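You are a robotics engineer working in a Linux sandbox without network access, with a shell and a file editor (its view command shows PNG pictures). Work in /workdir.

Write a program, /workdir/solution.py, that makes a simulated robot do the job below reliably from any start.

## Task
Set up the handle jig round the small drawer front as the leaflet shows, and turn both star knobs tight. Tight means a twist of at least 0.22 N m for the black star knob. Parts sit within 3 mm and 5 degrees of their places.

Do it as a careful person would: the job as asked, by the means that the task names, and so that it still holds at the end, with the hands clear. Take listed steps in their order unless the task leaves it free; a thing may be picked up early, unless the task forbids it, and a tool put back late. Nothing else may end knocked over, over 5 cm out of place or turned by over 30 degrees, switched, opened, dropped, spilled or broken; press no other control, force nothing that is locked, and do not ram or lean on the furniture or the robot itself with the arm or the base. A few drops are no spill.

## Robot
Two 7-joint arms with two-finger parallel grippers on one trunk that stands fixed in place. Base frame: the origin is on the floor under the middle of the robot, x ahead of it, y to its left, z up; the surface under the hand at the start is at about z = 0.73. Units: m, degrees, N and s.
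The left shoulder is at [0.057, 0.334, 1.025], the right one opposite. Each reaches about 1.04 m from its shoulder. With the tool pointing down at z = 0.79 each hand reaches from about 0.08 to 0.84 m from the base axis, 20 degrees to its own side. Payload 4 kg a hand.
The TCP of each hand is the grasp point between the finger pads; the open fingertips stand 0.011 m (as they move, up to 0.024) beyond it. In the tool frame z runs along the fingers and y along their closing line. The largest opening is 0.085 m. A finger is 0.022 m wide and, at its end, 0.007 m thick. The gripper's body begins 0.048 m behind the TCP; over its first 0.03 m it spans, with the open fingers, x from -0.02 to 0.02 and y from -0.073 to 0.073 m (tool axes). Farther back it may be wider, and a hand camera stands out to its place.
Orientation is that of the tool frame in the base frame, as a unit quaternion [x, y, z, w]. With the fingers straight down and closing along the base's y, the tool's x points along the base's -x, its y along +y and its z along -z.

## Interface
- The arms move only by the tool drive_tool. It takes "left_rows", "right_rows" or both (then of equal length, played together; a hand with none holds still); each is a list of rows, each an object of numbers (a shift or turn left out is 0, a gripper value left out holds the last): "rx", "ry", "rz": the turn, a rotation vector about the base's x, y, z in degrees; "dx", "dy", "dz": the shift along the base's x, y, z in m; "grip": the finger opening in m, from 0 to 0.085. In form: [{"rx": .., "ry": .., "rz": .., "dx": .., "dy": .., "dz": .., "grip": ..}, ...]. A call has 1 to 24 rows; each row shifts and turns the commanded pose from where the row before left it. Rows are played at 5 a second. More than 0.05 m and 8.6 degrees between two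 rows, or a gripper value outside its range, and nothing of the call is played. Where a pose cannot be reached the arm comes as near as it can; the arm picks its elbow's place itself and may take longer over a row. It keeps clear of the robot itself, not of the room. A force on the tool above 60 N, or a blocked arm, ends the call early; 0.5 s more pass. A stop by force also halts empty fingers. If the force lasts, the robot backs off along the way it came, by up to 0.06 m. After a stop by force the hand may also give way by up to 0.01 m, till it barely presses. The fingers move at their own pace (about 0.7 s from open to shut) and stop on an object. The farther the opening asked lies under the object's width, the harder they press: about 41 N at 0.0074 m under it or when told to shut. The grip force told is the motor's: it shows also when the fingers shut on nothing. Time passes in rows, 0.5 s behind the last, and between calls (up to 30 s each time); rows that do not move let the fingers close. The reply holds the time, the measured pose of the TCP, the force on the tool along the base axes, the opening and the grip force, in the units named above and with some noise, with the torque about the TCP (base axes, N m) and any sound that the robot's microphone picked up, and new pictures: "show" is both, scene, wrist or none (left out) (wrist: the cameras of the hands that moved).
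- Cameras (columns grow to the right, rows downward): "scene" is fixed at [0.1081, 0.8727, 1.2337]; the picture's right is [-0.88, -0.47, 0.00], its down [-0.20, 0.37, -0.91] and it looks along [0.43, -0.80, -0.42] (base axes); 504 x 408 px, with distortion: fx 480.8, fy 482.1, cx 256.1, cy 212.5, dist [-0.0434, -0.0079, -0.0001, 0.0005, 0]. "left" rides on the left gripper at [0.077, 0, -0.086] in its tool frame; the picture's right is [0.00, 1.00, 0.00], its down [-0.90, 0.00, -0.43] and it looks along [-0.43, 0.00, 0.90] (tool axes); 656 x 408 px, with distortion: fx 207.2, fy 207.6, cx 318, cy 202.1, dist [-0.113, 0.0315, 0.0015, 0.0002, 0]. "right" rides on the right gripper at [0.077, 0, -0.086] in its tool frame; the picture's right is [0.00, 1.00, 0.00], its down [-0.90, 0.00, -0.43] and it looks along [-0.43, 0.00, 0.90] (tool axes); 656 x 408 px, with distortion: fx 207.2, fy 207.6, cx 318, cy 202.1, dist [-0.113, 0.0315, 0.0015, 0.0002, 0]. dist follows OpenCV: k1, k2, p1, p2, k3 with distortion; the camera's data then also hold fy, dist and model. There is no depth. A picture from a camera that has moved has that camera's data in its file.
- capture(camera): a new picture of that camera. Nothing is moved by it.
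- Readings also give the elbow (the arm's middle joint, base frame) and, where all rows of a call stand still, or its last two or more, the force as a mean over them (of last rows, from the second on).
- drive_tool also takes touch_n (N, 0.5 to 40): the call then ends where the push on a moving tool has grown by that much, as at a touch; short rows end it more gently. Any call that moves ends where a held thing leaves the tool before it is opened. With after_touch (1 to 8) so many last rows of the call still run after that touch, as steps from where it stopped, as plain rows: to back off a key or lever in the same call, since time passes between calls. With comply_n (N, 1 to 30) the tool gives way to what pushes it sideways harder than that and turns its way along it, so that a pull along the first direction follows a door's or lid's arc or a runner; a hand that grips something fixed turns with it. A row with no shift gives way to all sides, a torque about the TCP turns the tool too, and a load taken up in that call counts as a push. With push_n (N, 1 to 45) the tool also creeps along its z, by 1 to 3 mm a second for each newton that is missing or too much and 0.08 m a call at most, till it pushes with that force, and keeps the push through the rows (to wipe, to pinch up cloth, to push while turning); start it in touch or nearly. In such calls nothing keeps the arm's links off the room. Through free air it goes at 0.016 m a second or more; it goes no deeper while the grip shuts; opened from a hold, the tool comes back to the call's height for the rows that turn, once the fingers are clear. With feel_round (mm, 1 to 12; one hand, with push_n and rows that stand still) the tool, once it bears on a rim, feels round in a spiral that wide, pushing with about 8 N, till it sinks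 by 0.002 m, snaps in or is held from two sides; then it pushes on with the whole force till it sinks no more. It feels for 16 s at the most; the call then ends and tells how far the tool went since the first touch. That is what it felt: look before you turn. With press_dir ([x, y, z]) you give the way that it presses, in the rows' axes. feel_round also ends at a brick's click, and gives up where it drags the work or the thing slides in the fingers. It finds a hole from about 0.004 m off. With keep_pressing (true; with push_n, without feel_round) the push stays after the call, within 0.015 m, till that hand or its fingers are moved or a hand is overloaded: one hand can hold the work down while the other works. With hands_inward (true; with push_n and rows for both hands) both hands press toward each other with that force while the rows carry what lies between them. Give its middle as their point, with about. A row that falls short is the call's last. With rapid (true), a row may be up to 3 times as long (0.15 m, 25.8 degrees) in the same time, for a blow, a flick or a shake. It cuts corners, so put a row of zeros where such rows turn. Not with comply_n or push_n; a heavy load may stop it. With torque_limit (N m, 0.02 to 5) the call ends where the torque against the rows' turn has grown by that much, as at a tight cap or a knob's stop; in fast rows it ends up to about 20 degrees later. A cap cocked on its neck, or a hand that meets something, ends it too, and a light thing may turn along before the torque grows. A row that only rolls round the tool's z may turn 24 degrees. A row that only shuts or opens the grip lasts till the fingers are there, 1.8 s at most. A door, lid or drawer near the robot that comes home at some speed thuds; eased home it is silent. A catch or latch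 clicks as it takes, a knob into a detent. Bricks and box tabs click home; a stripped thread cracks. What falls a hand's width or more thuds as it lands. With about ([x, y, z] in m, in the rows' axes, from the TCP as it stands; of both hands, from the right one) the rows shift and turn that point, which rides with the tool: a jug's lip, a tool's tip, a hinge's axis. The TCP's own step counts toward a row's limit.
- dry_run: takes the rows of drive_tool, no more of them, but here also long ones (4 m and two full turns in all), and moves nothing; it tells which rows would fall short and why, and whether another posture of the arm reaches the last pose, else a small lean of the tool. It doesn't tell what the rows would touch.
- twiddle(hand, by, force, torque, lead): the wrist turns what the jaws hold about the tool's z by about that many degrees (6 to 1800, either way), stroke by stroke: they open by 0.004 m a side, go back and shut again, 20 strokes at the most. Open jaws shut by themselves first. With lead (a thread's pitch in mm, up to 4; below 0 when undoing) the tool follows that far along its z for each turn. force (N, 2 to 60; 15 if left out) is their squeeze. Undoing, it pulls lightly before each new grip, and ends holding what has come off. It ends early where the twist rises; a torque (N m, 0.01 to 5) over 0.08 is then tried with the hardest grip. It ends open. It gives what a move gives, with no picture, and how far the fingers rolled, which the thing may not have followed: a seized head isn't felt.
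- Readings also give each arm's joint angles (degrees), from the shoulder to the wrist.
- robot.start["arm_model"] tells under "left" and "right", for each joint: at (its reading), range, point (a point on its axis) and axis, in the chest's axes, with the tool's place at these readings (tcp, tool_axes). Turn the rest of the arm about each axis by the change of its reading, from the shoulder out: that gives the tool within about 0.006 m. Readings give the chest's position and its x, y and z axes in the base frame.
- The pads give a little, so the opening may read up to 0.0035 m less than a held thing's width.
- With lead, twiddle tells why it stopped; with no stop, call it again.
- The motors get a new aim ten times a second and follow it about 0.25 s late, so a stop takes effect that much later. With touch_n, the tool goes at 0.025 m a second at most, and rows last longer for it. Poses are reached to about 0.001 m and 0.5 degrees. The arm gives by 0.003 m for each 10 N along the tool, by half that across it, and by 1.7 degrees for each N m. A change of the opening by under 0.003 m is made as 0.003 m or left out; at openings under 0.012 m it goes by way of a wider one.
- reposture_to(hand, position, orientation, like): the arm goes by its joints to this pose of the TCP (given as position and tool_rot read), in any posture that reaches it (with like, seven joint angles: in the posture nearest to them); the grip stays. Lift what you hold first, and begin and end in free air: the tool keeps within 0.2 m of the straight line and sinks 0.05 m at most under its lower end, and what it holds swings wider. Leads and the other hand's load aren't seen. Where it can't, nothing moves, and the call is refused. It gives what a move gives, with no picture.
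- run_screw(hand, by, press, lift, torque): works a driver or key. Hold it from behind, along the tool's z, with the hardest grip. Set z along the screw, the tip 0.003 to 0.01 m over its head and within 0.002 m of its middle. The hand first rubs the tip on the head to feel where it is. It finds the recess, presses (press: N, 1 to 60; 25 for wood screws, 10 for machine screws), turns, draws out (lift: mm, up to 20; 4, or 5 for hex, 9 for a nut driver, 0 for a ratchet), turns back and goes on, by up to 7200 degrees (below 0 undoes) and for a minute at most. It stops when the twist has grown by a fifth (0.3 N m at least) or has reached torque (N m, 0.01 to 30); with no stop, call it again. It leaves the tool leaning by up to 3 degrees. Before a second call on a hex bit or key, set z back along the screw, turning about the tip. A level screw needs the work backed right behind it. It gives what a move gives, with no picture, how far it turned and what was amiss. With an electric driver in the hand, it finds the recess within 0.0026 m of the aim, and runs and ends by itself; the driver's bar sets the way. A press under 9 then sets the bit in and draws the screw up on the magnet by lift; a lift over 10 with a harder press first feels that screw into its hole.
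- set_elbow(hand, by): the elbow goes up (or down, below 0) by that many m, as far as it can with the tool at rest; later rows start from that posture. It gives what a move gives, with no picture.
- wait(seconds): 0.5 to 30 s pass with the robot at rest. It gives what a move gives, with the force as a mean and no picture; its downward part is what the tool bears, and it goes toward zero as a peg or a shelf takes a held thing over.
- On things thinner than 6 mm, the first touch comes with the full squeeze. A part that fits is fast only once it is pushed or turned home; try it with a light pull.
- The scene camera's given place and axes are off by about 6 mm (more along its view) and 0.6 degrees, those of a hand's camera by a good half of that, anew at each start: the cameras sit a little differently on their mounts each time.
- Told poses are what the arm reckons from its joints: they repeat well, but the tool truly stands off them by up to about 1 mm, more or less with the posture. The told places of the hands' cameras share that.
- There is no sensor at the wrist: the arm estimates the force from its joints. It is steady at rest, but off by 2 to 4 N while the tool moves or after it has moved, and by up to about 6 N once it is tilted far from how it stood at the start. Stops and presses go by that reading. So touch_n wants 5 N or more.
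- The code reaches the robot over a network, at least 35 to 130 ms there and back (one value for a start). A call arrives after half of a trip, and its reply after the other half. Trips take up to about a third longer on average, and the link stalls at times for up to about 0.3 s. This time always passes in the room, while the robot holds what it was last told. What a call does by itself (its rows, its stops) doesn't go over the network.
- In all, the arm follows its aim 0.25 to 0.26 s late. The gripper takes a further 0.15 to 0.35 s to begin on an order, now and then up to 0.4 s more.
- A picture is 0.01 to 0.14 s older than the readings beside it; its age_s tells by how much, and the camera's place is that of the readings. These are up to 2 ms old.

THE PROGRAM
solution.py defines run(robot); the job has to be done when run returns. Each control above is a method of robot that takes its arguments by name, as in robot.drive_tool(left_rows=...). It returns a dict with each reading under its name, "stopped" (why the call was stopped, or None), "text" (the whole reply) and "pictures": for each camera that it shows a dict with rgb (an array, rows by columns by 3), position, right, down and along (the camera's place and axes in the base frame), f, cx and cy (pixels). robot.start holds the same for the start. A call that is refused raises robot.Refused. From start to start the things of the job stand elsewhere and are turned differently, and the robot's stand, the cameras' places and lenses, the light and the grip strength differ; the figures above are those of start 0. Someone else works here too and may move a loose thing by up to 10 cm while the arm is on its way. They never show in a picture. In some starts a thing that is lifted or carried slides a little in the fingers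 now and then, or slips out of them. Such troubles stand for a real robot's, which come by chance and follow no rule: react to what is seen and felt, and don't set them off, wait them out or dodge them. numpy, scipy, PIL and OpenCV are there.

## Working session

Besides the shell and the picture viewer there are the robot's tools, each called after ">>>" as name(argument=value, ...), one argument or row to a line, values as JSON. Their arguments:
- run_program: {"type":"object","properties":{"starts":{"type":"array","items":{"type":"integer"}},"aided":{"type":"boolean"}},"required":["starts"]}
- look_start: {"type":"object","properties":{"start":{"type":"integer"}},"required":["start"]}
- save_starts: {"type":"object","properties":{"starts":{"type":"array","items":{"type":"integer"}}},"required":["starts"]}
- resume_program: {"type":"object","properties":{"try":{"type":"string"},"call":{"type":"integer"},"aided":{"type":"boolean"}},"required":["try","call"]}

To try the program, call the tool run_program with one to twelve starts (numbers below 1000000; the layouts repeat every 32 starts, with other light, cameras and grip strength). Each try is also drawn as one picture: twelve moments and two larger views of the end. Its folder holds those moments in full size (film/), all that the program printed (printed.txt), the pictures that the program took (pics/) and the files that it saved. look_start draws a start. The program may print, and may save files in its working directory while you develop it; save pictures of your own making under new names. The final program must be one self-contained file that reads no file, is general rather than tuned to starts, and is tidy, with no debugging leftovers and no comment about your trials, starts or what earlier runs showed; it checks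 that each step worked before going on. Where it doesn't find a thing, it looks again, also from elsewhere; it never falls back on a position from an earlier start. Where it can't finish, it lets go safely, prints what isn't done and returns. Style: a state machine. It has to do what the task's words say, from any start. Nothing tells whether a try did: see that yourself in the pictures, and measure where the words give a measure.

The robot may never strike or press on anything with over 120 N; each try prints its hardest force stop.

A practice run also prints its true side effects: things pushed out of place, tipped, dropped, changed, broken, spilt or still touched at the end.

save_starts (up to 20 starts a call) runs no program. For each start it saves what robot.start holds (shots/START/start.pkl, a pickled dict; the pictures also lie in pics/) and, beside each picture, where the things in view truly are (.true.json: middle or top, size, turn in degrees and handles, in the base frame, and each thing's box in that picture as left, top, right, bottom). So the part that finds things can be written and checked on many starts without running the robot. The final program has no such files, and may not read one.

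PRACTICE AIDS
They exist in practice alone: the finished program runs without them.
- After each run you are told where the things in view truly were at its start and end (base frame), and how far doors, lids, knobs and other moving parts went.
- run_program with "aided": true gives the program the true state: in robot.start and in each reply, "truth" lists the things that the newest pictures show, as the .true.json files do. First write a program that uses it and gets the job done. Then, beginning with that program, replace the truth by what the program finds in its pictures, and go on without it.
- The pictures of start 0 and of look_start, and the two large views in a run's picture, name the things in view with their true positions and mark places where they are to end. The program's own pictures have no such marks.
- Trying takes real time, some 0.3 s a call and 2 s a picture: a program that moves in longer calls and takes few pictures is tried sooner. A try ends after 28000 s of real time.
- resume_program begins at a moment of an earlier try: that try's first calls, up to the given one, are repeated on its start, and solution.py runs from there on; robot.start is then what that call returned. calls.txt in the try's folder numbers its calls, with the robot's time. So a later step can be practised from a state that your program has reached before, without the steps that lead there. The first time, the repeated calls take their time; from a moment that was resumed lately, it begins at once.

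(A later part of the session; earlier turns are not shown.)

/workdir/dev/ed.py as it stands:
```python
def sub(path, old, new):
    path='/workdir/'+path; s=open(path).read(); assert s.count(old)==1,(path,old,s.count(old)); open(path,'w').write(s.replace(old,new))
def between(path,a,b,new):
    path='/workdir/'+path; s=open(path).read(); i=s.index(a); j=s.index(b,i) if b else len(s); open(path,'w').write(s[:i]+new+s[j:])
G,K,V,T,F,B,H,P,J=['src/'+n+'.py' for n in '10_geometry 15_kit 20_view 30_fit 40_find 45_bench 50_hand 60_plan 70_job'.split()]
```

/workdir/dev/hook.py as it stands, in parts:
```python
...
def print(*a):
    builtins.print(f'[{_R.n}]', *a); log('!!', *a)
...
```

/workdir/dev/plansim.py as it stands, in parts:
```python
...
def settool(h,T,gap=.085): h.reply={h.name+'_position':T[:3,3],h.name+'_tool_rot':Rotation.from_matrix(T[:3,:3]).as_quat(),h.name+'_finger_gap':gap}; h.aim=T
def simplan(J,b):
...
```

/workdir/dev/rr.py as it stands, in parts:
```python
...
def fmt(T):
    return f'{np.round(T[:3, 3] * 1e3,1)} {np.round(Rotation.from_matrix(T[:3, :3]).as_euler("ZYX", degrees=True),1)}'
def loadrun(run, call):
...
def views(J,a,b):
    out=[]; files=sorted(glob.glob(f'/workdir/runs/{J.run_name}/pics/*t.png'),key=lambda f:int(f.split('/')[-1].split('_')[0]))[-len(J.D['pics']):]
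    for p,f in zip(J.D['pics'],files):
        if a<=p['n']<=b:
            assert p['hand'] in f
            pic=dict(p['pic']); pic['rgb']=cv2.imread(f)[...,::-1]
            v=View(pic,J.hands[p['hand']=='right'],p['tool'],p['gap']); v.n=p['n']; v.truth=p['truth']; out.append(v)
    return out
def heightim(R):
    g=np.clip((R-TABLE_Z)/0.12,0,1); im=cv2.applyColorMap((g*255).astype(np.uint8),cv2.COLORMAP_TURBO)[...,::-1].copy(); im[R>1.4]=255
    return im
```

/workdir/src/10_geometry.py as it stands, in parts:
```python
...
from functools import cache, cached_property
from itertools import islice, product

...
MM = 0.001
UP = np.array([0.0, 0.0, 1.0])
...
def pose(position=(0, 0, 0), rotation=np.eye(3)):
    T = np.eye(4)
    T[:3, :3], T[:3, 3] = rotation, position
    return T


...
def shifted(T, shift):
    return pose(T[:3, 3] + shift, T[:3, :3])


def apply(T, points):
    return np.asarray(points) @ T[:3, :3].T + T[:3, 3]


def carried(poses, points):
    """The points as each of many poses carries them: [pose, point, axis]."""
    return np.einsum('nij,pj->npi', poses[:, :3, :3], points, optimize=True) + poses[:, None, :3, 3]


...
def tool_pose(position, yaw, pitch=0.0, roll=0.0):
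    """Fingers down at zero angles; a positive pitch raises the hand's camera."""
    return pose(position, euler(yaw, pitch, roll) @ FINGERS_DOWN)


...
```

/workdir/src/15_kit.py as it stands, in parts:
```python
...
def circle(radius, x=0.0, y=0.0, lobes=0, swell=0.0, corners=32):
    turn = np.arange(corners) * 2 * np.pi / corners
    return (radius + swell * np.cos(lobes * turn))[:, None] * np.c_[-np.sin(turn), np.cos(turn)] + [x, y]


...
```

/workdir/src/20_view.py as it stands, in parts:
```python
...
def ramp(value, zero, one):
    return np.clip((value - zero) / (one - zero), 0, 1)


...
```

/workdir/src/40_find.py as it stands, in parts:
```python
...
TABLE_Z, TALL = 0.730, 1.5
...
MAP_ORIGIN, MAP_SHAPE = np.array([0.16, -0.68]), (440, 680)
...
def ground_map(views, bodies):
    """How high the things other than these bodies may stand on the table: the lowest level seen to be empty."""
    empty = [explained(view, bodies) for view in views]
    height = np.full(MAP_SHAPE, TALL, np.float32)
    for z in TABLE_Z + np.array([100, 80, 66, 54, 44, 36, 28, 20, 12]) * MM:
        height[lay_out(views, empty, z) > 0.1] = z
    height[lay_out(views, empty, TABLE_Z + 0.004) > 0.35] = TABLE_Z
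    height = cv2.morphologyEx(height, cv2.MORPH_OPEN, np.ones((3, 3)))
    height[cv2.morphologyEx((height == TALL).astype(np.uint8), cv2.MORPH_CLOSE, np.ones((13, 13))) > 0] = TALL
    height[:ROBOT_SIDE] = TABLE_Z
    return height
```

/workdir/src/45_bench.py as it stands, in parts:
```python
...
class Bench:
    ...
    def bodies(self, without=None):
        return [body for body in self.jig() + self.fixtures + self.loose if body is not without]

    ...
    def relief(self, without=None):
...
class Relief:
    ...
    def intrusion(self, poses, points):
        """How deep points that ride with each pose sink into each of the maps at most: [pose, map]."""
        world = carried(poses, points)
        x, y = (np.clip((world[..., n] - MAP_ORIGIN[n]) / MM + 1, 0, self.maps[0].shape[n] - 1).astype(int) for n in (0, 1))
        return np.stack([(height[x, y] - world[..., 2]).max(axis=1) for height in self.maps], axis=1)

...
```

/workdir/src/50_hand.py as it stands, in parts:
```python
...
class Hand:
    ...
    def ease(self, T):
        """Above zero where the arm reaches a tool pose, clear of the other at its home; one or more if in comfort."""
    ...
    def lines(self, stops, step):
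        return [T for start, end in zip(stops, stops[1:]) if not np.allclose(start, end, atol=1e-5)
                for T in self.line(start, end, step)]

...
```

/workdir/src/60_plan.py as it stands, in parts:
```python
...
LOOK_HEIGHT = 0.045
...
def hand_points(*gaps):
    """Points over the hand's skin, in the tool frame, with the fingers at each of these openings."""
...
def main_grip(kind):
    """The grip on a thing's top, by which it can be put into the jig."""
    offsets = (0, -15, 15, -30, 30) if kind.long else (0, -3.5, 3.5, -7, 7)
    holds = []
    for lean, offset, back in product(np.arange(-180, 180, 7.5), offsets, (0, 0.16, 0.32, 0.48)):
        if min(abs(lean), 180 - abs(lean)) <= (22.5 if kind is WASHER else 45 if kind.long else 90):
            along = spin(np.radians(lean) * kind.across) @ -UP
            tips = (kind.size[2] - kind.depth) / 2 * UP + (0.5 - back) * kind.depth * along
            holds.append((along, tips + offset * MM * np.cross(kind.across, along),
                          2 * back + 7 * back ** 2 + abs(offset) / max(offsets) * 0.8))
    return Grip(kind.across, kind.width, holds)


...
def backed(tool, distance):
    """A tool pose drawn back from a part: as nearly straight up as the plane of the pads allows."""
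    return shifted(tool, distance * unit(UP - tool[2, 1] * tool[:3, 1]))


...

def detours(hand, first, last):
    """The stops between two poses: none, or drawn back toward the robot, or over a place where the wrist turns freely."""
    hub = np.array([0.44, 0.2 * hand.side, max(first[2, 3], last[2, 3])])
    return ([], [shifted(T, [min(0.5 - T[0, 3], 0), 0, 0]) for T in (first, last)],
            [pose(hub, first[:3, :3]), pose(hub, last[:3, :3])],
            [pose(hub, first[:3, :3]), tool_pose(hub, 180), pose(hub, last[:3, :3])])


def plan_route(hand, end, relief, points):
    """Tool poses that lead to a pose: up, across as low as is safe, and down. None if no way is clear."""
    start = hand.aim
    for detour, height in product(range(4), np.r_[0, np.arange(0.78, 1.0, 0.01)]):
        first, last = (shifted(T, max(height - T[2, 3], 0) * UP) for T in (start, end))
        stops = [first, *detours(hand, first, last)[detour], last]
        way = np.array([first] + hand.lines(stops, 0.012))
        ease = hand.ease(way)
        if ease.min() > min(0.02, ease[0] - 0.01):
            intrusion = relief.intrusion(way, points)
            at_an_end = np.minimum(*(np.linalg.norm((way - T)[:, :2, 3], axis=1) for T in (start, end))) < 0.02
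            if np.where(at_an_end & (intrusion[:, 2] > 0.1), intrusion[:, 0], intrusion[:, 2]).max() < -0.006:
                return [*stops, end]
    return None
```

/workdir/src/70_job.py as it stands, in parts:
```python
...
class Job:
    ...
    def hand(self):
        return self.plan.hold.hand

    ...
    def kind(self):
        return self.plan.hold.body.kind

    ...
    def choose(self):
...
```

```bash
cd /workdir && cat > /tmp/e.py <<'E'
exec(open('/workdir/dev/ed.py').read())
sub(P,"""            holds.append((along, tips + offset * MM * np.cross(kind.across, along),
                          2 * back + 7 * back ** 2 + abs(offset) / max(offsets) * 0.8))
""","""            aside = np.cross(kind.across, -UP if kind.long else along)
            shallow = 2 * back + 7 * back ** 2 + 2 * ramp((1 - back) * kind.depth, 0.0042, 0.0025)
            holds.append((along, tips + offset * MM * aside, shallow + abs(offset) / max(offsets) * 0.8))
""")
E
python /tmp/e.py; grep -A22 "== survey @143" runs/021_start16/log.txt >/dev/null; grep "^     brass dog" runs/021_start16/log.txt | head -8; cat > dev/why.py <<'E'
exec(open('/workdir/dev/rr.py').read())
exec(open('/workdir/dev/plansim.py').read().split('\n',1)[1].split("if __name__")[0])
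def state(run,call):
    J=loadrun(run,call)
    for h in J.hands: settool(h,h.home)
    return J
def whyroute(hand,end,relief,points):
    start=hand.aim
    for detour in range(4):
      for height in (0,0.85,0.92,0.99):
        first, last = (shifted(T, max(height - T[2, 3], 0) * UP) for T in (start, end))
        way = np.array([first] + hand.lines([first, *detours(hand, first, last)[detour], last], 0.012))
        I=relief.intrusion(way,points); e=hand.ease(way); k=I[:,2].argmax()
        w=carried(way[k:k+1],points)[0]; x,y=(np.clip((w[:,n]-MAP_ORIGIN[n])/MM+1,0,relief.maps[0].shape[n]-1).astype(int) for n in (0,1)); j=(relief.maps[2][x,y]-w[:,2]).argmax()
        print(detour,height,'ease',e.min().round(2),way[e.argmin(),:3,3].round(2),'intr',I[:,2].max().round(3),'at',way[k,:3,3].round(2),'pt',points[j].round(3),w[j].round(3))
def showhand(J,T,gap,name='o'):
    im=heightim(J.bench.relief().maps[0]); w=apply(T,hand_points(gap))
    for p in w: cv2.circle(im,tuple(((p[:2]-MAP_ORIGIN)/MM)[::-1].astype(int).tolist()),1,(255,0,255),-1)
    cv2.imwrite(f'/workdir/v/{name}.png',im[::-1,::-1,::-1])
E
cat > /tmp/a.py <<'E'
exec(open('/workdir/dev/why.py').read())
for run,c in (('021_start20',135),('021_start16',258)):
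    J=state(run,c); J.choose(); p=J.plan; print(fmt(p.hold.pick))
    whyroute(J.hand,backed(p.hold.pick,LOOK_HEIGHT),J.bench.relief(),hand_points(p.hold.opening))
showhand(J,p.hold.pick,p.hold.opening)
E
python /tmp/a.py
```

```text
     brass dog 0.75 [586.4 423.7 746.8] [-18.4   0.    0. ]
     brass dog 0.74 [812.4 407.4 746.8] [-3.2 -0.   0. ]
     brass dog 0.72 [898.7 333.6 746.8] [-12.2  -0.    0. ]
     brass dog 0.64 [487.2 291.7 746.8] [-2.3 -0.   0. ]
     brass dog 0.75 [898.2 333.9 746.8] [-0.2 -0.   0. ]
     brass dog 0.67 [437.9 269.3 746.8] [22. -0. -0.]
     brass dog 0.71 [899.2 333.6 746.8] [ 3.9 -0.   0. ]
     brass dog 0.75 [898.7 333.6 746.8] [ 5. -0. -0.]
[898.4 305.8 775.7] [ -2.7 -22.5 180. ]
0 0 ease 0.13 [0.9  0.31 0.82] intr 0.604 at [0.76 0.32 0.88] pt [-0.02  -0.045 -0.021] [0.752 0.37  0.896]
0 0.85 ease 0.01 [0.9  0.31 0.85] intr 0.582 at [0.75 0.32 0.9 ] pt [-0.02  -0.045 -0.021] [0.749 0.37  0.918]
0 0.92 ease -0.46 [0.9  0.31 0.92] intr 0.533 at [0.76 0.32 0.95] pt [-0.02  -0.045 -0.021] [0.756 0.369 0.967]
0 0.99 ease -1.13 [0.9  0.31 0.99] intr 0.482 at [0.73 0.32 1.  ] pt [-0.02  -0.039 -0.019] [0.732 0.367 1.018]
1 0 ease -1.03 [0.5  0.31 0.82] intr 0.628 at [0.7  0.31 0.82] pt [-0.02  -0.062 -0.064] [0.659 0.37  0.872]
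1 0.85 ease -0.63 [0.5  0.31 0.85] intr 0.599 at [0.7  0.31 0.85] pt [-0.02  -0.062 -0.064] [0.659 0.37  0.901]
1 0.92 ease -0.46 [0.9  0.31 0.92] intr 0.529 at [0.7  0.31 0.92] pt [-0.02  -0.062 -0.064] [0.659 0.37  0.971]
1 0.99 ease -1.13 [0.9  0.31 0.99] intr 0.459 at [0.7  0.31 0.99] pt [-0.02  -0.062 -0.064] [0.659 0.37  1.041]
2 0 ease 0.13 [0.9  0.31 0.82] intr -0.043 at [0.89 0.3  0.83] pt [ 0.006 -0.018  0.023] [0.902 0.321 0.806]
2 0.85 ease 0.01 [0.9  0.31 0.85] intr -0.072 at [0.89 0.3  0.85] pt [ 0.006 -0.018  0.023] [0.902 0.321 0.835]
2 0.92 ease -0.46 [0.9  0.31 0.92] intr -0.14 at [0.89 0.3  0.92] pt [ 0.006 -0.018  0.023] [0.902 0.321 0.904]
2 0.99 ease -1.13 [0.9  0.31 0.99] intr -0.207 at [0.75 0.27 1.  ] pt [-0.011  0.018  0.023] [0.747 0.253 0.975]
3 0 ease 0.13 [0.9  0.31 0.82] intr -0.043 at [0.89 0.3  0.83] pt [ 0.006 -0.018  0.023] [0.902 0.321 0.806]
3 0.85 ease 0.01 [0.9  0.31 0.85] intr -0.072 at [0.89 0.3  0.85] pt [ 0.006 -0.018  0.023] [0.902 0.321 0.835]
3 0.92 ease -0.46 [0.9  0.31 0.92] intr -0.14 at [0.89 0.3  0.92] pt [ 0.006 -0.018  0.023] [0.902 0.321 0.904]
3 0.99 ease -1.13 [0.9  0.31 0.99] intr -0.207 at [0.75 0.27 1.  ] pt [-0.011  0.018  0.023] [0.747 0.253 0.975]
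[889.8 340.8 776.3] [ -39.6  -30.  -180. ]
0 0 ease 0.24 [0.89 0.34 0.82] intr 0.563 at [0.86 0.34 0.83] pt [ 0.085  0.024 -0.072] [0.869 0.294 0.937]
0 0.85 ease 0.13 [0.89 0.34 0.85] intr 0.536 at [0.86 0.34 0.86] pt [ 0.085  0.024 -0.072] [0.868 0.294 0.964]
0 0.92 ease -0.27 [0.89 0.34 0.92] intr 0.47 at [0.86 0.34 0.93] pt [ 0.085  0.024 -0.072] [0.867 0.294 1.03 ]
0 0.99 ease -0.89 [0.89 0.34 0.99] intr 0.406 at [0.77 0.35 1.  ] pt [ 0.085  0.024 -0.072] [0.779 0.286 1.094]
1 0 ease 0.24 [0.89 0.34 0.82] intr 0.567 at [0.81 0.34 0.82] pt [ 0.099  0.019 -0.072] [0.833 0.294 0.933]
1 0.85 ease 0.13 [0.89 0.34 0.85] intr 0.538 at [0.81 0.34 0.85] pt [ 0.099  0.019 -0.072] [0.833 0.294 0.962]
1 0.92 ease -0.27 [0.89 0.34 0.92] intr 0.468 at [0.81 0.34 0.92] pt [ 0.099  0.019 -0.072] [0.833 0.294 1.032]
1 0.99 ease -0.89 [0.89 0.34 0.99] intr 0.398 at [0.81 0.34 0.99] pt [ 0.099  0.019 -0.072] [0.833 0.294 1.102]
2 0 ease 0.24 [0.89 0.34 0.82] intr 0.674 at [0.85 0.33 0.84] pt [0.011 0.026 0.023] [0.847 0.294 0.826]
2 0.85 ease 0.13 [0.89 0.34 0.85] intr 0.649 at [0.85 0.33 0.87] pt [0.006 0.027 0.021] [0.841 0.297 0.851]
2 0.92 ease -0.27 [0.89 0.34 0.92] intr 0.587 at [0.85 0.33 0.93] pt [0.006 0.026 0.023] [0.842 0.297 0.913]
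2 0.99 ease -0.89 [0.89 0.34 0.99] intr 0.526 at [0.79 0.31 1.  ] pt [-0.006  0.026  0.023] [0.777 0.285 0.974]
3 0 ease 0.24 [0.89 0.34 0.82] intr 0.674 at [0.85 0.33 0.84] pt [0.011 0.026 0.023] [0.847 0.294 0.826]
3 0.85 ease 0.13 [0.89 0.34 0.85] intr 0.649 at [0.85 0.33 0.87] pt [0.006 0.027 0.021] [0.841 0.297 0.851]
3 0.92 ease -0.27 [0.89 0.34 0.92] intr 0.587 at [0.85 0.33 0.93] pt [0.006 0.026 0.023] [0.842 0.297 0.913]
3 0.99 ease -0.89 [0.89 0.34 0.99] intr 0.526 at [0.79 0.31 1.  ] pt [-0.006  0.026  0.023] [0.777 0.285 0.974]
```

View /workdir/v/o.png

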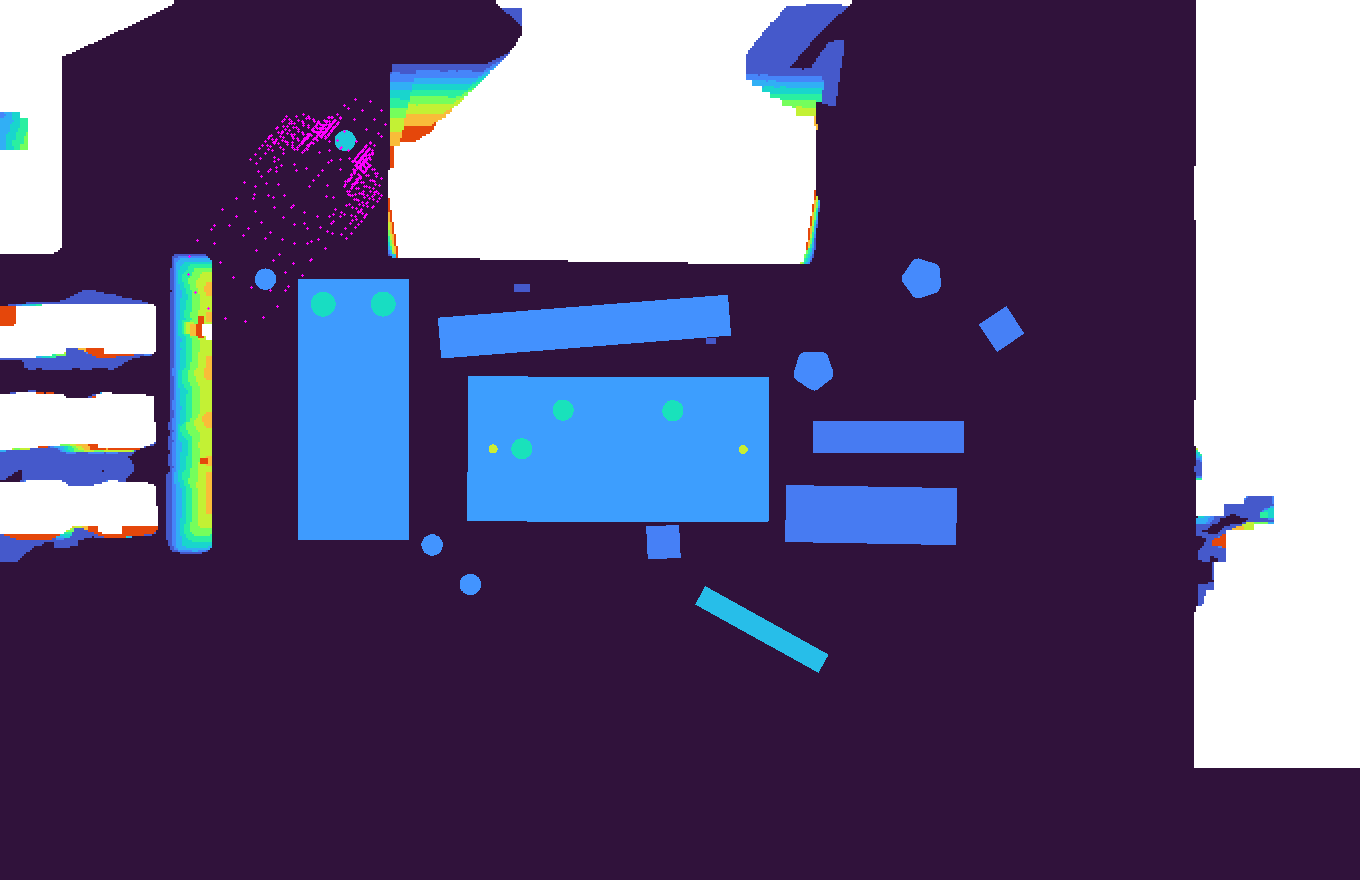

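```bash
cd /workdir && cat > /tmp/e.py <<'E'
exec(open('/workdir/dev/ed.py').read())
sub(F,"""    height[cv2.morphologyEx((height == TALL).astype(np.uint8), cv2.MORPH_CLOSE, np.ones((13, 13))) > 0] = TALL
""","""    unseen = cv2.morphologyEx((height == TALL).astype(np.uint8), cv2.MORPH_CLOSE, np.ones((13, 13)))
    # Only what is broad, as a wall or the leaflet, is taken to be tall.
    height[unseen > 0] = TABLE_Z + 0.12
    height[cv2.morphologyEx(unseen, cv2.MORPH_OPEN, np.ones((35, 35))) > 0] = TALL
""")
between(P,"def detours(","def plan_route(",'''def detours(hand, first, last):
    """Stops between two poses: none, or back from the far side of the table, or over a place where the wrist turns freely."""
    hub = np.array([0.44, 0.2 * hand.side, max(first[2, 3], last[2, 3])])
    slants = (0, 0.5, -0.5, 1.2, -1.2) if max(first[0, 3], last[0, 3]) > 0.7 else ()
    backs = [[first, last]] + [[shifted(T, min(0.68 - T[0, 3], 0) * np.array([1, slant, 0])) for T in (first, last)] for slant in slants]
    hubs = [pose(hub, first[:3, :3]), tool_pose(hub, 180), pose(hub, last[:3, :3])]
    return [[leave, *middle, enter] for middle in ([], hubs[::2], hubs) for leave, enter in backs]


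''')
between(P,"    for detour, height in product(range(4)","        way = np.array([first]",'''    ends = [[shifted(T, max(height - T[2, 3], 0) * UP) for T in (start, end)] for height in np.r_[0, np.arange(0.78, 1.0, 0.01)]]
    ends = [pair for pair, below in zip(ends, [None] + ends) if below is None or not np.allclose(pair, below)]
    for stops in chain(*zip(*([[first, *middle, last] for middle in detours(hand, first, last)] for first, last in ends))):
''')
sub(P,"way = np.array([first] + hand.lines(stops, 0.012))","way = np.array(stops[:1] + hand.lines(stops, 0.012))")
sub(G,"import islice, product","import chain, islice, product")
E
python /tmp/e.py; cat > /tmp/a.py <<'E'
exec(open('/workdir/dev/why.py').read())
for run,c,a in (('021_start20',135,2),('021_start16',258,143),('021_start23',261,126),('021_start20',449,349)):
    J=state(run,c); end=[k[0] for k in J.D['states'] if k[0]>a and k[1]=='choose'][0]; V=views(J,a,end); J0=loadrun(run,end)
    J.bench.ground=ground_map(V,J0.bench.bodies())
    t=time.time(); J.choose(); p=J.plan; print(run,c,time.time()-t)
    if p:
        t=time.time(); r=plan_route(J.hand,backed(p.hold.pick,LOOK_HEIGHT),J.bench.relief(),hand_points(p.hold.opening)); print(fmt(p.hold.pick),r and [x[:3,3].round(2) for x in r],time.time()-t)
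        print(simplan(J,J.bench))
    else:
        for b in J.bench.loose: print('  ',b.kind.name,round(b.score,2),fmt(b.T))
        showhand(J,np.eye(4),0.02,run[-2:])
a,b=cv2.imread('v/23.png'),cv2.imread('v/20.png'); cv2.imwrite('v/o.png',np.vstack([a[:600],b[:600]]))
E
python /tmp/a.py
```

```text
021_start20 135 0.4860527515411377
[903.3 306.3 776.3] [ -17.7  -30.  -180. ] [array([0.38, 0.36, 1.02]), array([0.38, 0.36, 1.02]), array([0.9 , 0.31, 0.82]), array([0.9 , 0.31, 0.82]), array([0.9 , 0.31, 0.82])] 0.025825023651123047
dog:l30h 3.3H
021_start16 258 0.41602516174316406
[894.1 337.2 775.8] [ -39.6  -37.5 -180. ] [array([0.38, 0.36, 1.02]), array([0.38, 0.36, 1.02]), array([0.68, 0.34, 0.82]), array([0.89, 0.34, 0.82]), array([0.89, 0.34, 0.82])] 0.05913138389587402
dog:l38h 4.6H
No hand can take the brass dog.
021_start23 261 0.3504807949066162
   guide bar 0.66 [725.3   8.8 746.4] [-0.2 -0.  -0. ]
   drawer front 0.79 [ 429.7 -282.5  739. ] [119.8   0.    0. ]
   fence 0.68 [ 602.8 -261.1  749.5] [-0.2  0.   0. ]
   star knob 0.84 [ 688.7 -219.1  740.5] [64.8  0.   0. ]
   star knob 0.76 [ 782.6 -192.3  740.5] [6.3 0.  0. ]
   spacer block 0.79 [ 643.8 -402.2  739.5] [ 7.  0. -0.]
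   spacer block 0.77 [ 794.9 -263.3  739.5] [36.4 -0.  -0. ]
   brass dog 0.61 [798.4 394.7 739.8] [-172.1   83.    -1. ]
   washer 0.81 [735.6 303.8 766. ] [ 0. -0.  0.]
   washer 0.75 [735.2 244.1 766. ] [-0. -0.  0.]
   silver bush 0.89 [492.5 186.1 741.5] [ 0. -0.  0.]
   silver bush 0.76 [597.1 200.9 741.5] [ 0. -0. -0.]
   black bush 0.52 [490.4 372.  741.5] [ 4.1 -0.  -0. ]
No hand can take the spacer block.
021_start20 449 0.5381274223327637
   guide bar 0.75 [446.5 -66.2 736. ] [173.7  -0.    0. ]
   star knob 0.86 [ 723.  -271.   740.5] [31.3  0.   0. ]
   star knob 0.85 [ 683.5 -340.4  740.5] [42.8 -0.   0. ]
   spacer block 0.71 [ 904.9 -295.5  739.5] [57.9 -0.  -0. ]
   washer 0.82 [734.5 194.9 766. ] [ 0. -0. -0.]
   washer 0.81 [734.4 254.8 766. ] [ 0. -0. -0.]
   silver bush 0.88 [570.7 303.6 741.5] [-0. -0. -0.]
   silver bush 0.74 [678.3 352.5 740.2] [-160.4   89.9  -90. ]
   black bush 0.73 [571.6 145.7 741.5] [ 5.7 -0.  -0. ]
```

View /workdir/v/o.png

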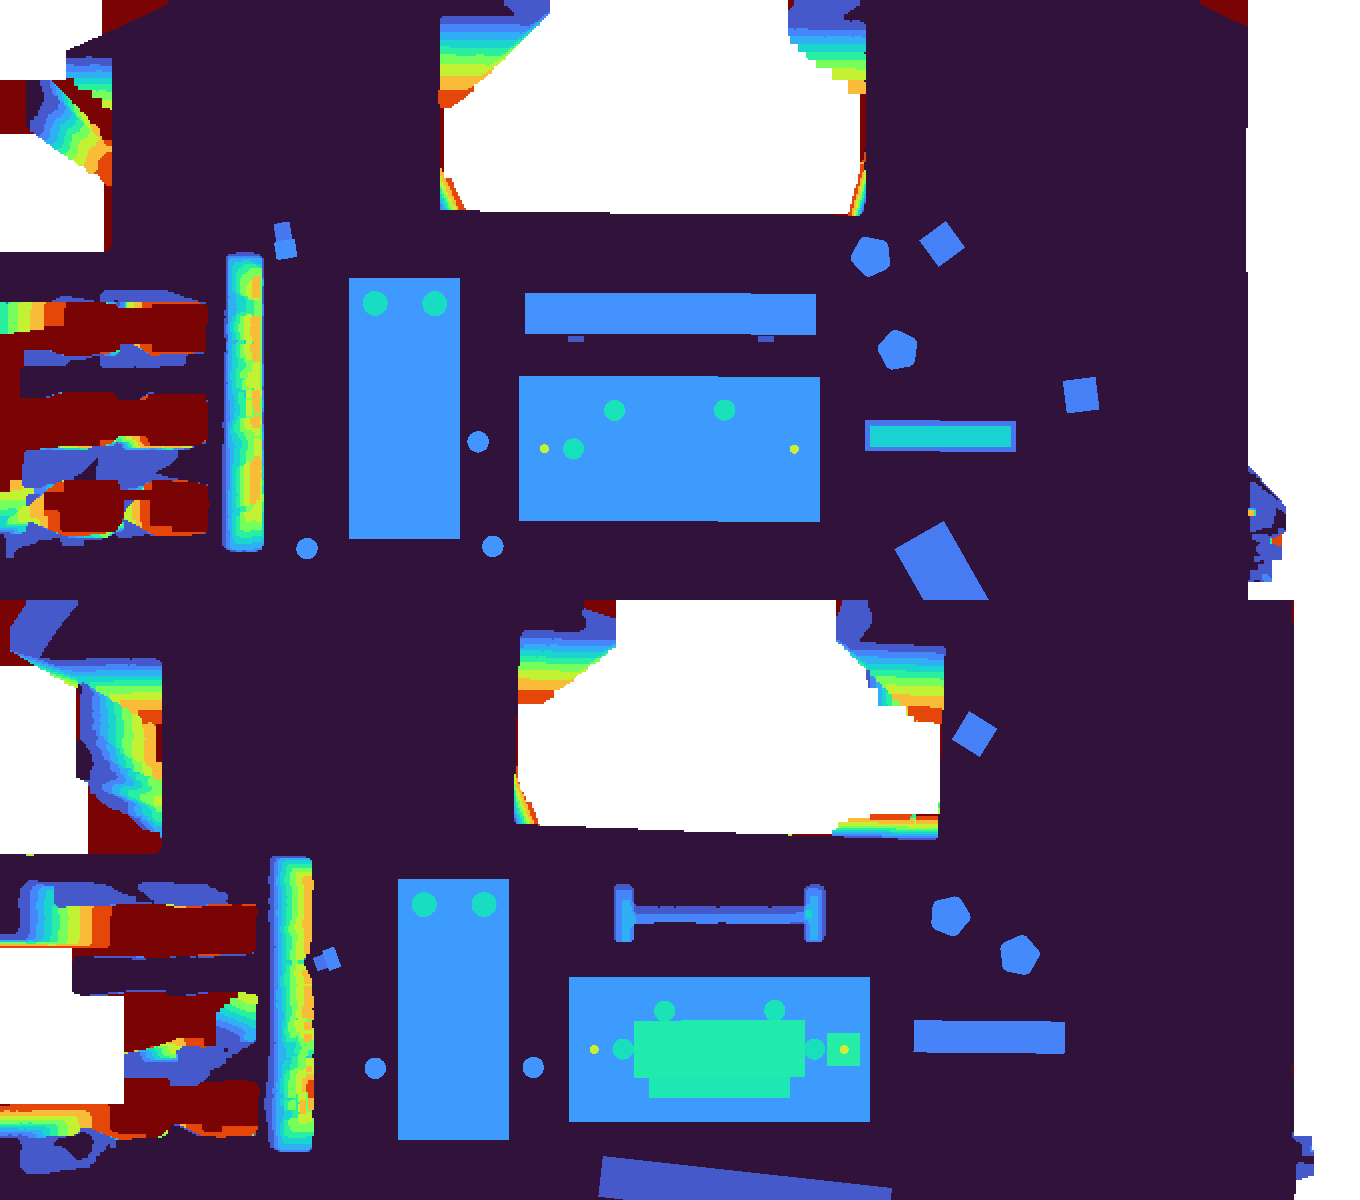

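```bash
cd /workdir && wc -l src/*.py && cat build.sh && cat src/60_plan.py
```

```text
   73 src/10_geometry.py
  164 src/15_kit.py
  121 src/20_view.py
  168 src/30_fit.py
  253 src/40_find.py
  160 src/45_bench.py
  144 src/50_hand.py
  283 src/60_plan.py
  417 src/70_job.py
 1783 total
#!/bin/bash
# usage: build.sh [final] | build.sh dev [RUN_DIR CALL STATE] 
cd /workdir
cat src/[0-9]*.py > solution.py
if [ "$1" = dev ]; then
  cat dev/hook.py >> solution.py
  if [ -n "$2" ]; then
    python - "$2" "$3" "$4" >> solution.py <<'PY'
import sys,pickle,base64
d=pickle.load(open(f'runs/{sys.argv[1]}/dev.pkl','rb'))['states']; n=int(sys.argv[2])
k=[k for k in d if k[0]==n][-1]
print('RESUME =',(n,sys.argv[3] or k[1],base64.b85encode(d[k])))
PY
  fi
fi
if [ "$1" = dev ] && [ -n "$INJ" ]; then echo "_INJ.update($INJ); MOST_SETBACKS = 60" >> solution.py; fi
python -c "import ast;ast.parse(open('solution.py').read())" && wc solution.py


# ---------------------------------------------------------------------------------------------- planning grasps and ways

LOOK_HEIGHT = 0.045
STAND_OFF = pose([0, 0, -0.07])
FIRST_TURN = [pose(rotation=euler(-angle)) for angle in range(0, 101, 20)]


@cache
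def hand_points(*gaps):
    """Points over the hand's skin, in the tool frame, with the fingers at each of these openings."""
    points = []
    for gap in gaps:
        sections = finger_sections(gap)
        for half, inner, outer, z in np.vstack([np.linspace(*pair, 3, endpoint=False) for pair in zip(sections, sections[1:])]):
            across = (inner, (inner + outer) / 2, outer) if z > sections[1, 3] else (outer - 0.007, outer)
            points += product(np.linspace(-half, half, 5), across + tuple(-y for y in across), [z])
    points += [(*rim, z) for z in (-0.07, -0.1, -0.14) for rim in circle(0.043, corners=20)]
    points += [(*rim, z) for z in (-0.17, -0.24, -0.32) for rim in circle(0.052, corners=16)]
    points += [(*rim, z) for z in (-0.072, -0.095, -0.12) for rim in circle(0.024, 0.085, corners=10)]
    points += product((0.05, 0.085), (-0.045, 0, 0.045), (-0.14, -0.18))
    return np.array(points)


def distance_from_hand(poses, points, gap):
    """How near to a hand points come that ride with each of these poses in its tool frame."""
    x, y, z = np.moveaxis(carried(poses, points), -1, 0)
    sections = finger_sections(gap)
    half, inner, outer = (np.interp(-z, -sections[:, 3], sections[:, n]) for n in range(3))
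    gripper = np.max([np.abs(x) - half, inner - np.abs(y), np.abs(y) - outer, z - sections[0, 3]], axis=0)
    camera = np.maximum(np.hypot(x - 0.075, y) - 0.045, z + 0.07)
    return np.minimum(gripper, camera).min(axis=1)


class Grip:
    """Two opposite sides of a thing for the fingers to close on, with the tool poses (in its frame) that do so.

    holds: for each, the way the fingers point, where the middle of their tips is, and what it costs.
    """

    def __init__(self, across, width, holds):
        self.across, self.width = across, width
        self.poses = np.array([pose(tips - tip_reach(width) * along, np.c_[np.cross(closing, along), closing, along])
                               for closing in (across, -across) for along, tips, _ in holds])
        self.costs = np.tile([cost for _, _, cost in holds], 2)


@cache
def main_grip(kind):
    """The grip on a thing's top, by which it can be put into the jig."""
    offsets = (0, -15, 15, -30, 30) if kind.long else (0, -3.5, 3.5, -7, 7)
    holds = []
    for lean, offset, back in product(np.arange(-180, 180, 7.5), offsets, (0, 0.16, 0.32, 0.48)):
        if min(abs(lean), 180 - abs(lean)) <= (22.5 if kind is WASHER else 45 if kind.long else 90):
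            along = spin(np.radians(lean) * kind.across) @ -UP
            tips = (kind.size[2] - kind.depth) / 2 * UP + (0.5 - back) * kind.depth * along
            aside = np.cross(kind.across, -UP if kind.long else along)
            shallow = 2 * back + 7 * back ** 2 + 2 * ramp((1 - back) * kind.depth, 0.0042, 0.0025)
            holds.append((along, tips + offset * MM * aside, shallow + abs(offset) / max(offsets) * 0.8))
    return Grip(kind.across, kind.width, holds)


@cache
def spare_grip(kind):
    """A grip that leaves a thing's top free for the other hand: across a long thing's thickness, or on a shank."""
    if kind.long:
        (_, _, low), (side, _, high) = kind.prisms[0].corners.min(axis=0), kind.prisms[0].corners.max(axis=0)
        return Grip(UP, high - low, [(way * np.eye(3)[0], np.array([way * (0.012 - side), y, (low + high) / 2]), 0)
                                     for way, y in product((-1, 1), (-0.025, 0.025))])
    if len(kind.prisms) == 1:
        return main_grip(kind)
    _, radius, shoulder = kind.prisms[1].corners.max(axis=0)
    holds = []
    for way, slant in product((-1, 1), np.arange(0, 91, 15)):
        along, _, edge = (euler(90 - 90 * way) @ euler(0, -slant)).T
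        corner = np.array([way * np.interp(slant, [0, 45, 90], [0.004, 0, -0.011]), 0, shoulder - 0.002])
        holds.append((along, corner - 0.011 * edge, 0))
    return Grip(kind.across, 2 * radius, holds)


def lean_of(poses):
    return angle_between(poses[..., :3, 2], -UP)


@dataclass
class Hold:
    """One way to take a part: the tool's pose in the part's frame and in the room, and the fingers' openings."""
    hand: Hand
    body: Body
    grasp: np.ndarray
    pick: np.ndarray
    width: float
    opening: float
    cost: float


@dataclass
class Plan:
    """One carry, to a slot, to the table, or to a meeting with the other hand, which then carries on."""
    hold: Hold
    goal: np.ndarray
    cost: float
    slot: Slot = None
    drop: float = 0.0
    then: 'Plan' = None
    misses: int = 0


def backed(tool, distance):
    """A tool pose drawn back from a part: as nearly straight up as the plane of the pads allows."""
    return shifted(tool, distance * unit(UP - tool[2, 1] * tool[:3, 1]))


def effort(ease):
    return np.where(ease > 0.05, 1.5 * ramp(ease, 0.8, 0) ** 2, np.inf)


def strain(hand, poses):
    """What it costs a hand to work at these poses and a little above them; inf where it cannot."""
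    raised = poses.copy()
    raised[:, 2, 3] += 0.06
    lean = lean_of(poses)
    cost = effort(np.minimum(hand.ease(poses), hand.ease(raised))) + (lean / 30) ** 2
    for balked in hand.balked:
        cost += 2 * ((np.linalg.norm(poses[:, :3, 3] - balked[:3, 3], axis=1) < 0.03)
                     & (np.abs(poses[:, :3, 1] @ balked[:3, 1]) > 0.9))
    return np.where((lean < 66) & (np.abs(poses[:, 2, 1]) < 0.5), cost, np.inf)


def crowding(intrusion):
    """What it costs to come so near to other things; inf where the hand would touch them."""
    return np.array([0, 0.25, 0.9, 3.0, np.inf])[np.sum(intrusion > -0.0008, axis=1)]


def wrist_turn(hand, poses, others):
    return 0.002 * np.abs(hand.roll(poses) - hand.roll(others))


def holds_on(hand, body, grip, relief):
    """The ways in which a hand can take a part where it lies, the cheapest first, and each grasp only once."""
    kind = body.kind
    twins = kind.twins(body.T)
    twins = twins[(np.abs(twins[:, 2, :3] @ grip.across) < 0.45) & ((twins[:, 2, 2] > -0.5) | (not kind.flips))]
    if kind.fold == 0 and abs(body.T[2, 2]) < 0.97:
        twins = twins[np.abs(twins[:, 2, 1]) < 0.05]
    # A long part swings into line between the pads, so the hand may roll a little to reach it.
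    rolls = np.array([0, -4, 4, -8, 8] if kind.long else [0])
    tips = pose(tip_reach(grip.width) * UP)
    rolled = np.array([tips @ pose(rotation=euler(roll=roll)) @ inverse(tips) for roll in rolls])
    twin, grasp, roll = np.indices((len(twins), len(grip.poses), len(rolls))).reshape(3, -1)
    picks = twins[twin] @ grip.poses[grasp] @ rolled[roll]
    costs = grip.costs[grasp] + 0.4 * np.abs(rolls[roll]) + strain(hand, picks) + wrist_turn(hand, picks, hand.tool)
    order, holds = np.argsort(costs)[:np.isfinite(costs).sum()], {}
    openings = grip.width + np.array([0.016, 0.010, 0.006])
    for batch in np.split(order, range(500, len(order), 500)) if len(order) else ():
        extra = np.array([crowding(relief.intrusion(picks[batch], hand_points(grip.width, opening))) + penalty
                          for opening, penalty in zip(openings, (0, 0.3, 1.0))])
        for n, opening, cost in zip(batch, openings[extra.argmin(axis=0)], costs[batch] + extra.min(axis=0)):
            if cost < (holds[grasp[n]].cost if grasp[n] in holds else np.inf):
                holds[grasp[n]] = Hold(hand, body, grip.poses[grasp[n]], picks[n], grip.width, opening, cost)
        if len(holds) > 150:
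            break
    return sorted(holds.values(), key=lambda hold: hold.cost)


def plan_carry(holds, goals, relief):
    """The cheapest carry with one of these holds of one hand to one of the goals, which are (pose, slot); or None."""
    if not holds or not goals:
        return None
    hand, kind, width, best = holds[0].hand, holds[0].body.kind, holds[0].width, None
    hold, goal = np.indices((len(holds), len(goals))).reshape(2, -1)
    picks, grasps, costs = (np.array([getattr(each, name) for each in holds])[hold] for name in ('pick', 'grasp', 'cost'))
    targets = np.array([T for T, _ in goals])[goal]
    places = targets @ grasps
    costs = costs + strain(hand, places) + wrist_turn(hand, places, picks) + 0.5 * np.linalg.norm((places - picks)[:, :2, 3], axis=1)
    if kind is KNOB and goals[0][1]:
        screwed = targets @ FIRST_TURN[-1] @ grasps
        costs += np.where(wrist_turn(hand, places, screwed) < 0.36, strain(hand, screwed), np.inf)
    for batch in np.split(np.argsort(costs), range(200, len(costs), 200)):
        if costs[batch[0]] >= cost_of(best):
            break
        intrusion = relief.intrusion(places[batch], hand_points(width, width + 0.007))
        drops = np.maximum(intrusion[:, 0] + 0.001, 0)
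        totals = costs[batch] + 0.3 * crowding(intrusion - drops[:, None]) + 150 * drops
        totals[drops > (kind.drop if goals[0][1] else 0.003)] = np.inf
        if totals.min() < cost_of(best):
            n = totals.argmin()
            place, slot = goals[goal[batch[n]]]
            best = Plan(holds[hold[batch[n]]], place, totals[n], slot, drops[n])
    return best


def cost_of(plan):
    return plan.cost if plan else np.inf


@cache
def meeting_poses():
    """Tool poses in the air in front of the robot, turned every way that points down or level."""
    turns = [euler(bearing, lean) @ euler(yaw) @ FINGERS_DOWN
             for bearing, lean, yaw in product(range(0, 360, 30), range(15, 106, 15), range(0, 360, 30))]
    return np.array([pose(place, turn) for place in product((0.42, 0.5), (0.0, 0.07, 0.14), (0.86,)) for turn in turns])


def plan_meeting(hold, taker, take, gap, relief):
    """Where a held part suits the other hand best, whose tool is to be at take in its frame: that pose and its cost."""
    giving = meeting_poses().copy()
    sides = [(hold.hand, np.eye(4), hold.width), (taker, inverse(hold.grasp) @ take, gap)]
    costs = sum(effort(np.minimum(hand.ease(giving @ tool), hand.ease(giving @ tool @ STAND_OFF)) - 0.3)
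                + (lean_of(giving @ tool) / 90) ** 2 + 20 * np.maximum(0.13 - hand.elbow_room(giving @ tool @ STAND_OFF), 0)
                for hand, tool, _ in sides)
    order = np.argsort(costs)[:40]
    giving, costs = giving[order], costs[order]
    rise = np.max([relief.intrusion(giving @ tool @ back, hand_points(opening))[:, 3] + 0.02
                   for _, tool, opening in sides for back in (np.eye(4), STAND_OFF)], axis=0).clip(0)
    costs = np.where(rise < 0.1, costs + 10 * rise, np.inf)
    for n in np.argsort(costs)[:np.isfinite(costs).sum()]:
        meeting = shifted(giving[n], rise[n] * UP)
        ways = [(hand, np.array(hand.line(hand.home, meeting @ tool @ STAND_OFF, 0.03))) for hand, tool, _ in sides]
        if all(hand.ease(way).min() > 0.15 and relief.intrusion(way, hand_points(gap)).max() < -0.008 for hand, way in ways):
            return meeting @ inverse(hold.grasp), costs[n]
    return np.eye(4), np.inf


def plan_handover(holds, taker, goals, relief):
    """The cheapest way to turn a part over by passing it to the other hand, which takes it to a goal; or None."""
    best = None
    for hold in holds[:6]:
        grip = main_grip(hold.body.kind)
        straight, gap = np.flatnonzero(lean_of(grip.poses) < 1), grip.width + 0.014
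        twins = hold.body.kind.twins(np.eye(4))[::1 if hold.body.kind.fold else 6]
        twin, grasp = (index.ravel() for index in np.meshgrid(np.arange(len(twins)), straight))
        takes = twins[twin] @ grip.poses[grasp]
        beside = inverse(hold.grasp) @ takes
        room = np.minimum(distance_from_hand(beside, hand_points(grip.width, gap), hold.width),
                          distance_from_hand(np.linalg.inv(beside), hand_points(hold.width), gap))
        costs = np.where(room > 0.004, grip.costs[grasp] + ramp(room, 0.007, 0.004), np.inf)
        for n in np.argsort(costs)[:min(np.isfinite(costs).sum(), 6)]:
            meeting, cost = plan_meeting(hold, taker, takes[n], gap, relief)
            taking = Hold(taker, hold.body, grip.poses[grasp[n]], meeting @ takes[n], grip.width, gap, hold.cost + costs[n] + cost)
            then = plan_carry([taking], goals, relief)
            if cost_of(then) < cost_of(best):
                best = Plan(hold, meeting, then.cost, then=then)
    return best


def slot_goals(bench, kind):
    return [(T, slot) for slot in bench.open_slots() if slot.kind is kind
            for T in kind.twins(bench.base.T @ slot.local) if T[2, 2] > 0]


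def table_goals(body, relief):
    """Free places on the table for a part that is to rest as it does now, or as near to that as it can."""
    kind = body.kind
    rest = 0 if body.upright else min(kind.rests, key=lambda rest: abs(rest - angle_between(body.T[:3, 2], UP)))
    return [(resting(kind, spot, heading, rest, TABLE_Z), None)
            for spot in relief.free_spots(kind.radius, 5) for heading in range(0, 360, 20)]


def detours(hand, first, last):
    """Stops between two poses: none, or back from the far side of the table, or over a place where the wrist turns freely."""
    hub = np.array([0.44, 0.2 * hand.side, max(first[2, 3], last[2, 3])])
    slants = (0, 0.5, -0.5, 1.2, -1.2) if max(first[0, 3], last[0, 3]) > 0.7 else ()
    backs = [[first, last]] + [[shifted(T, min(0.68 - T[0, 3], 0) * np.array([1, slant, 0])) for T in (first, last)] for slant in slants]
    hubs = [pose(hub, first[:3, :3]), tool_pose(hub, 180), pose(hub, last[:3, :3])]
    return [[leave, *middle, enter] for middle in ([], hubs[::2], hubs) for leave, enter in backs]


def plan_route(hand, end, relief, points):
    """Tool poses that lead to a pose: up, across as low as is safe, and down. None if no way is clear."""
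    start = hand.aim
    ends = [[shifted(T, max(height - T[2, 3], 0) * UP) for T in (start, end)] for height in np.r_[0, np.arange(0.78, 1.0, 0.01)]]
    ends = [pair for pair, below in zip(ends, [None] + ends) if below is None or not np.allclose(pair, below)]
    for stops in chain(*zip(*([[first, *middle, last] for middle in detours(hand, first, last)] for first, last in ends))):
        way = np.array(stops[:1] + hand.lines(stops, 0.012))
        ease = hand.ease(way)
        if ease.min() > min(0.02, ease[0] - 0.01):
            intrusion = relief.intrusion(way, points)
            at_an_end = np.minimum(*(np.linalg.norm((way - T)[:, :2, 3], axis=1) for T in (start, end))) < 0.02
            if np.where(at_an_end & (intrusion[:, 2] > 0.1), intrusion[:, 0], intrusion[:, 2]).max() < -0.006:
                return [*stops, end]
    return None
```

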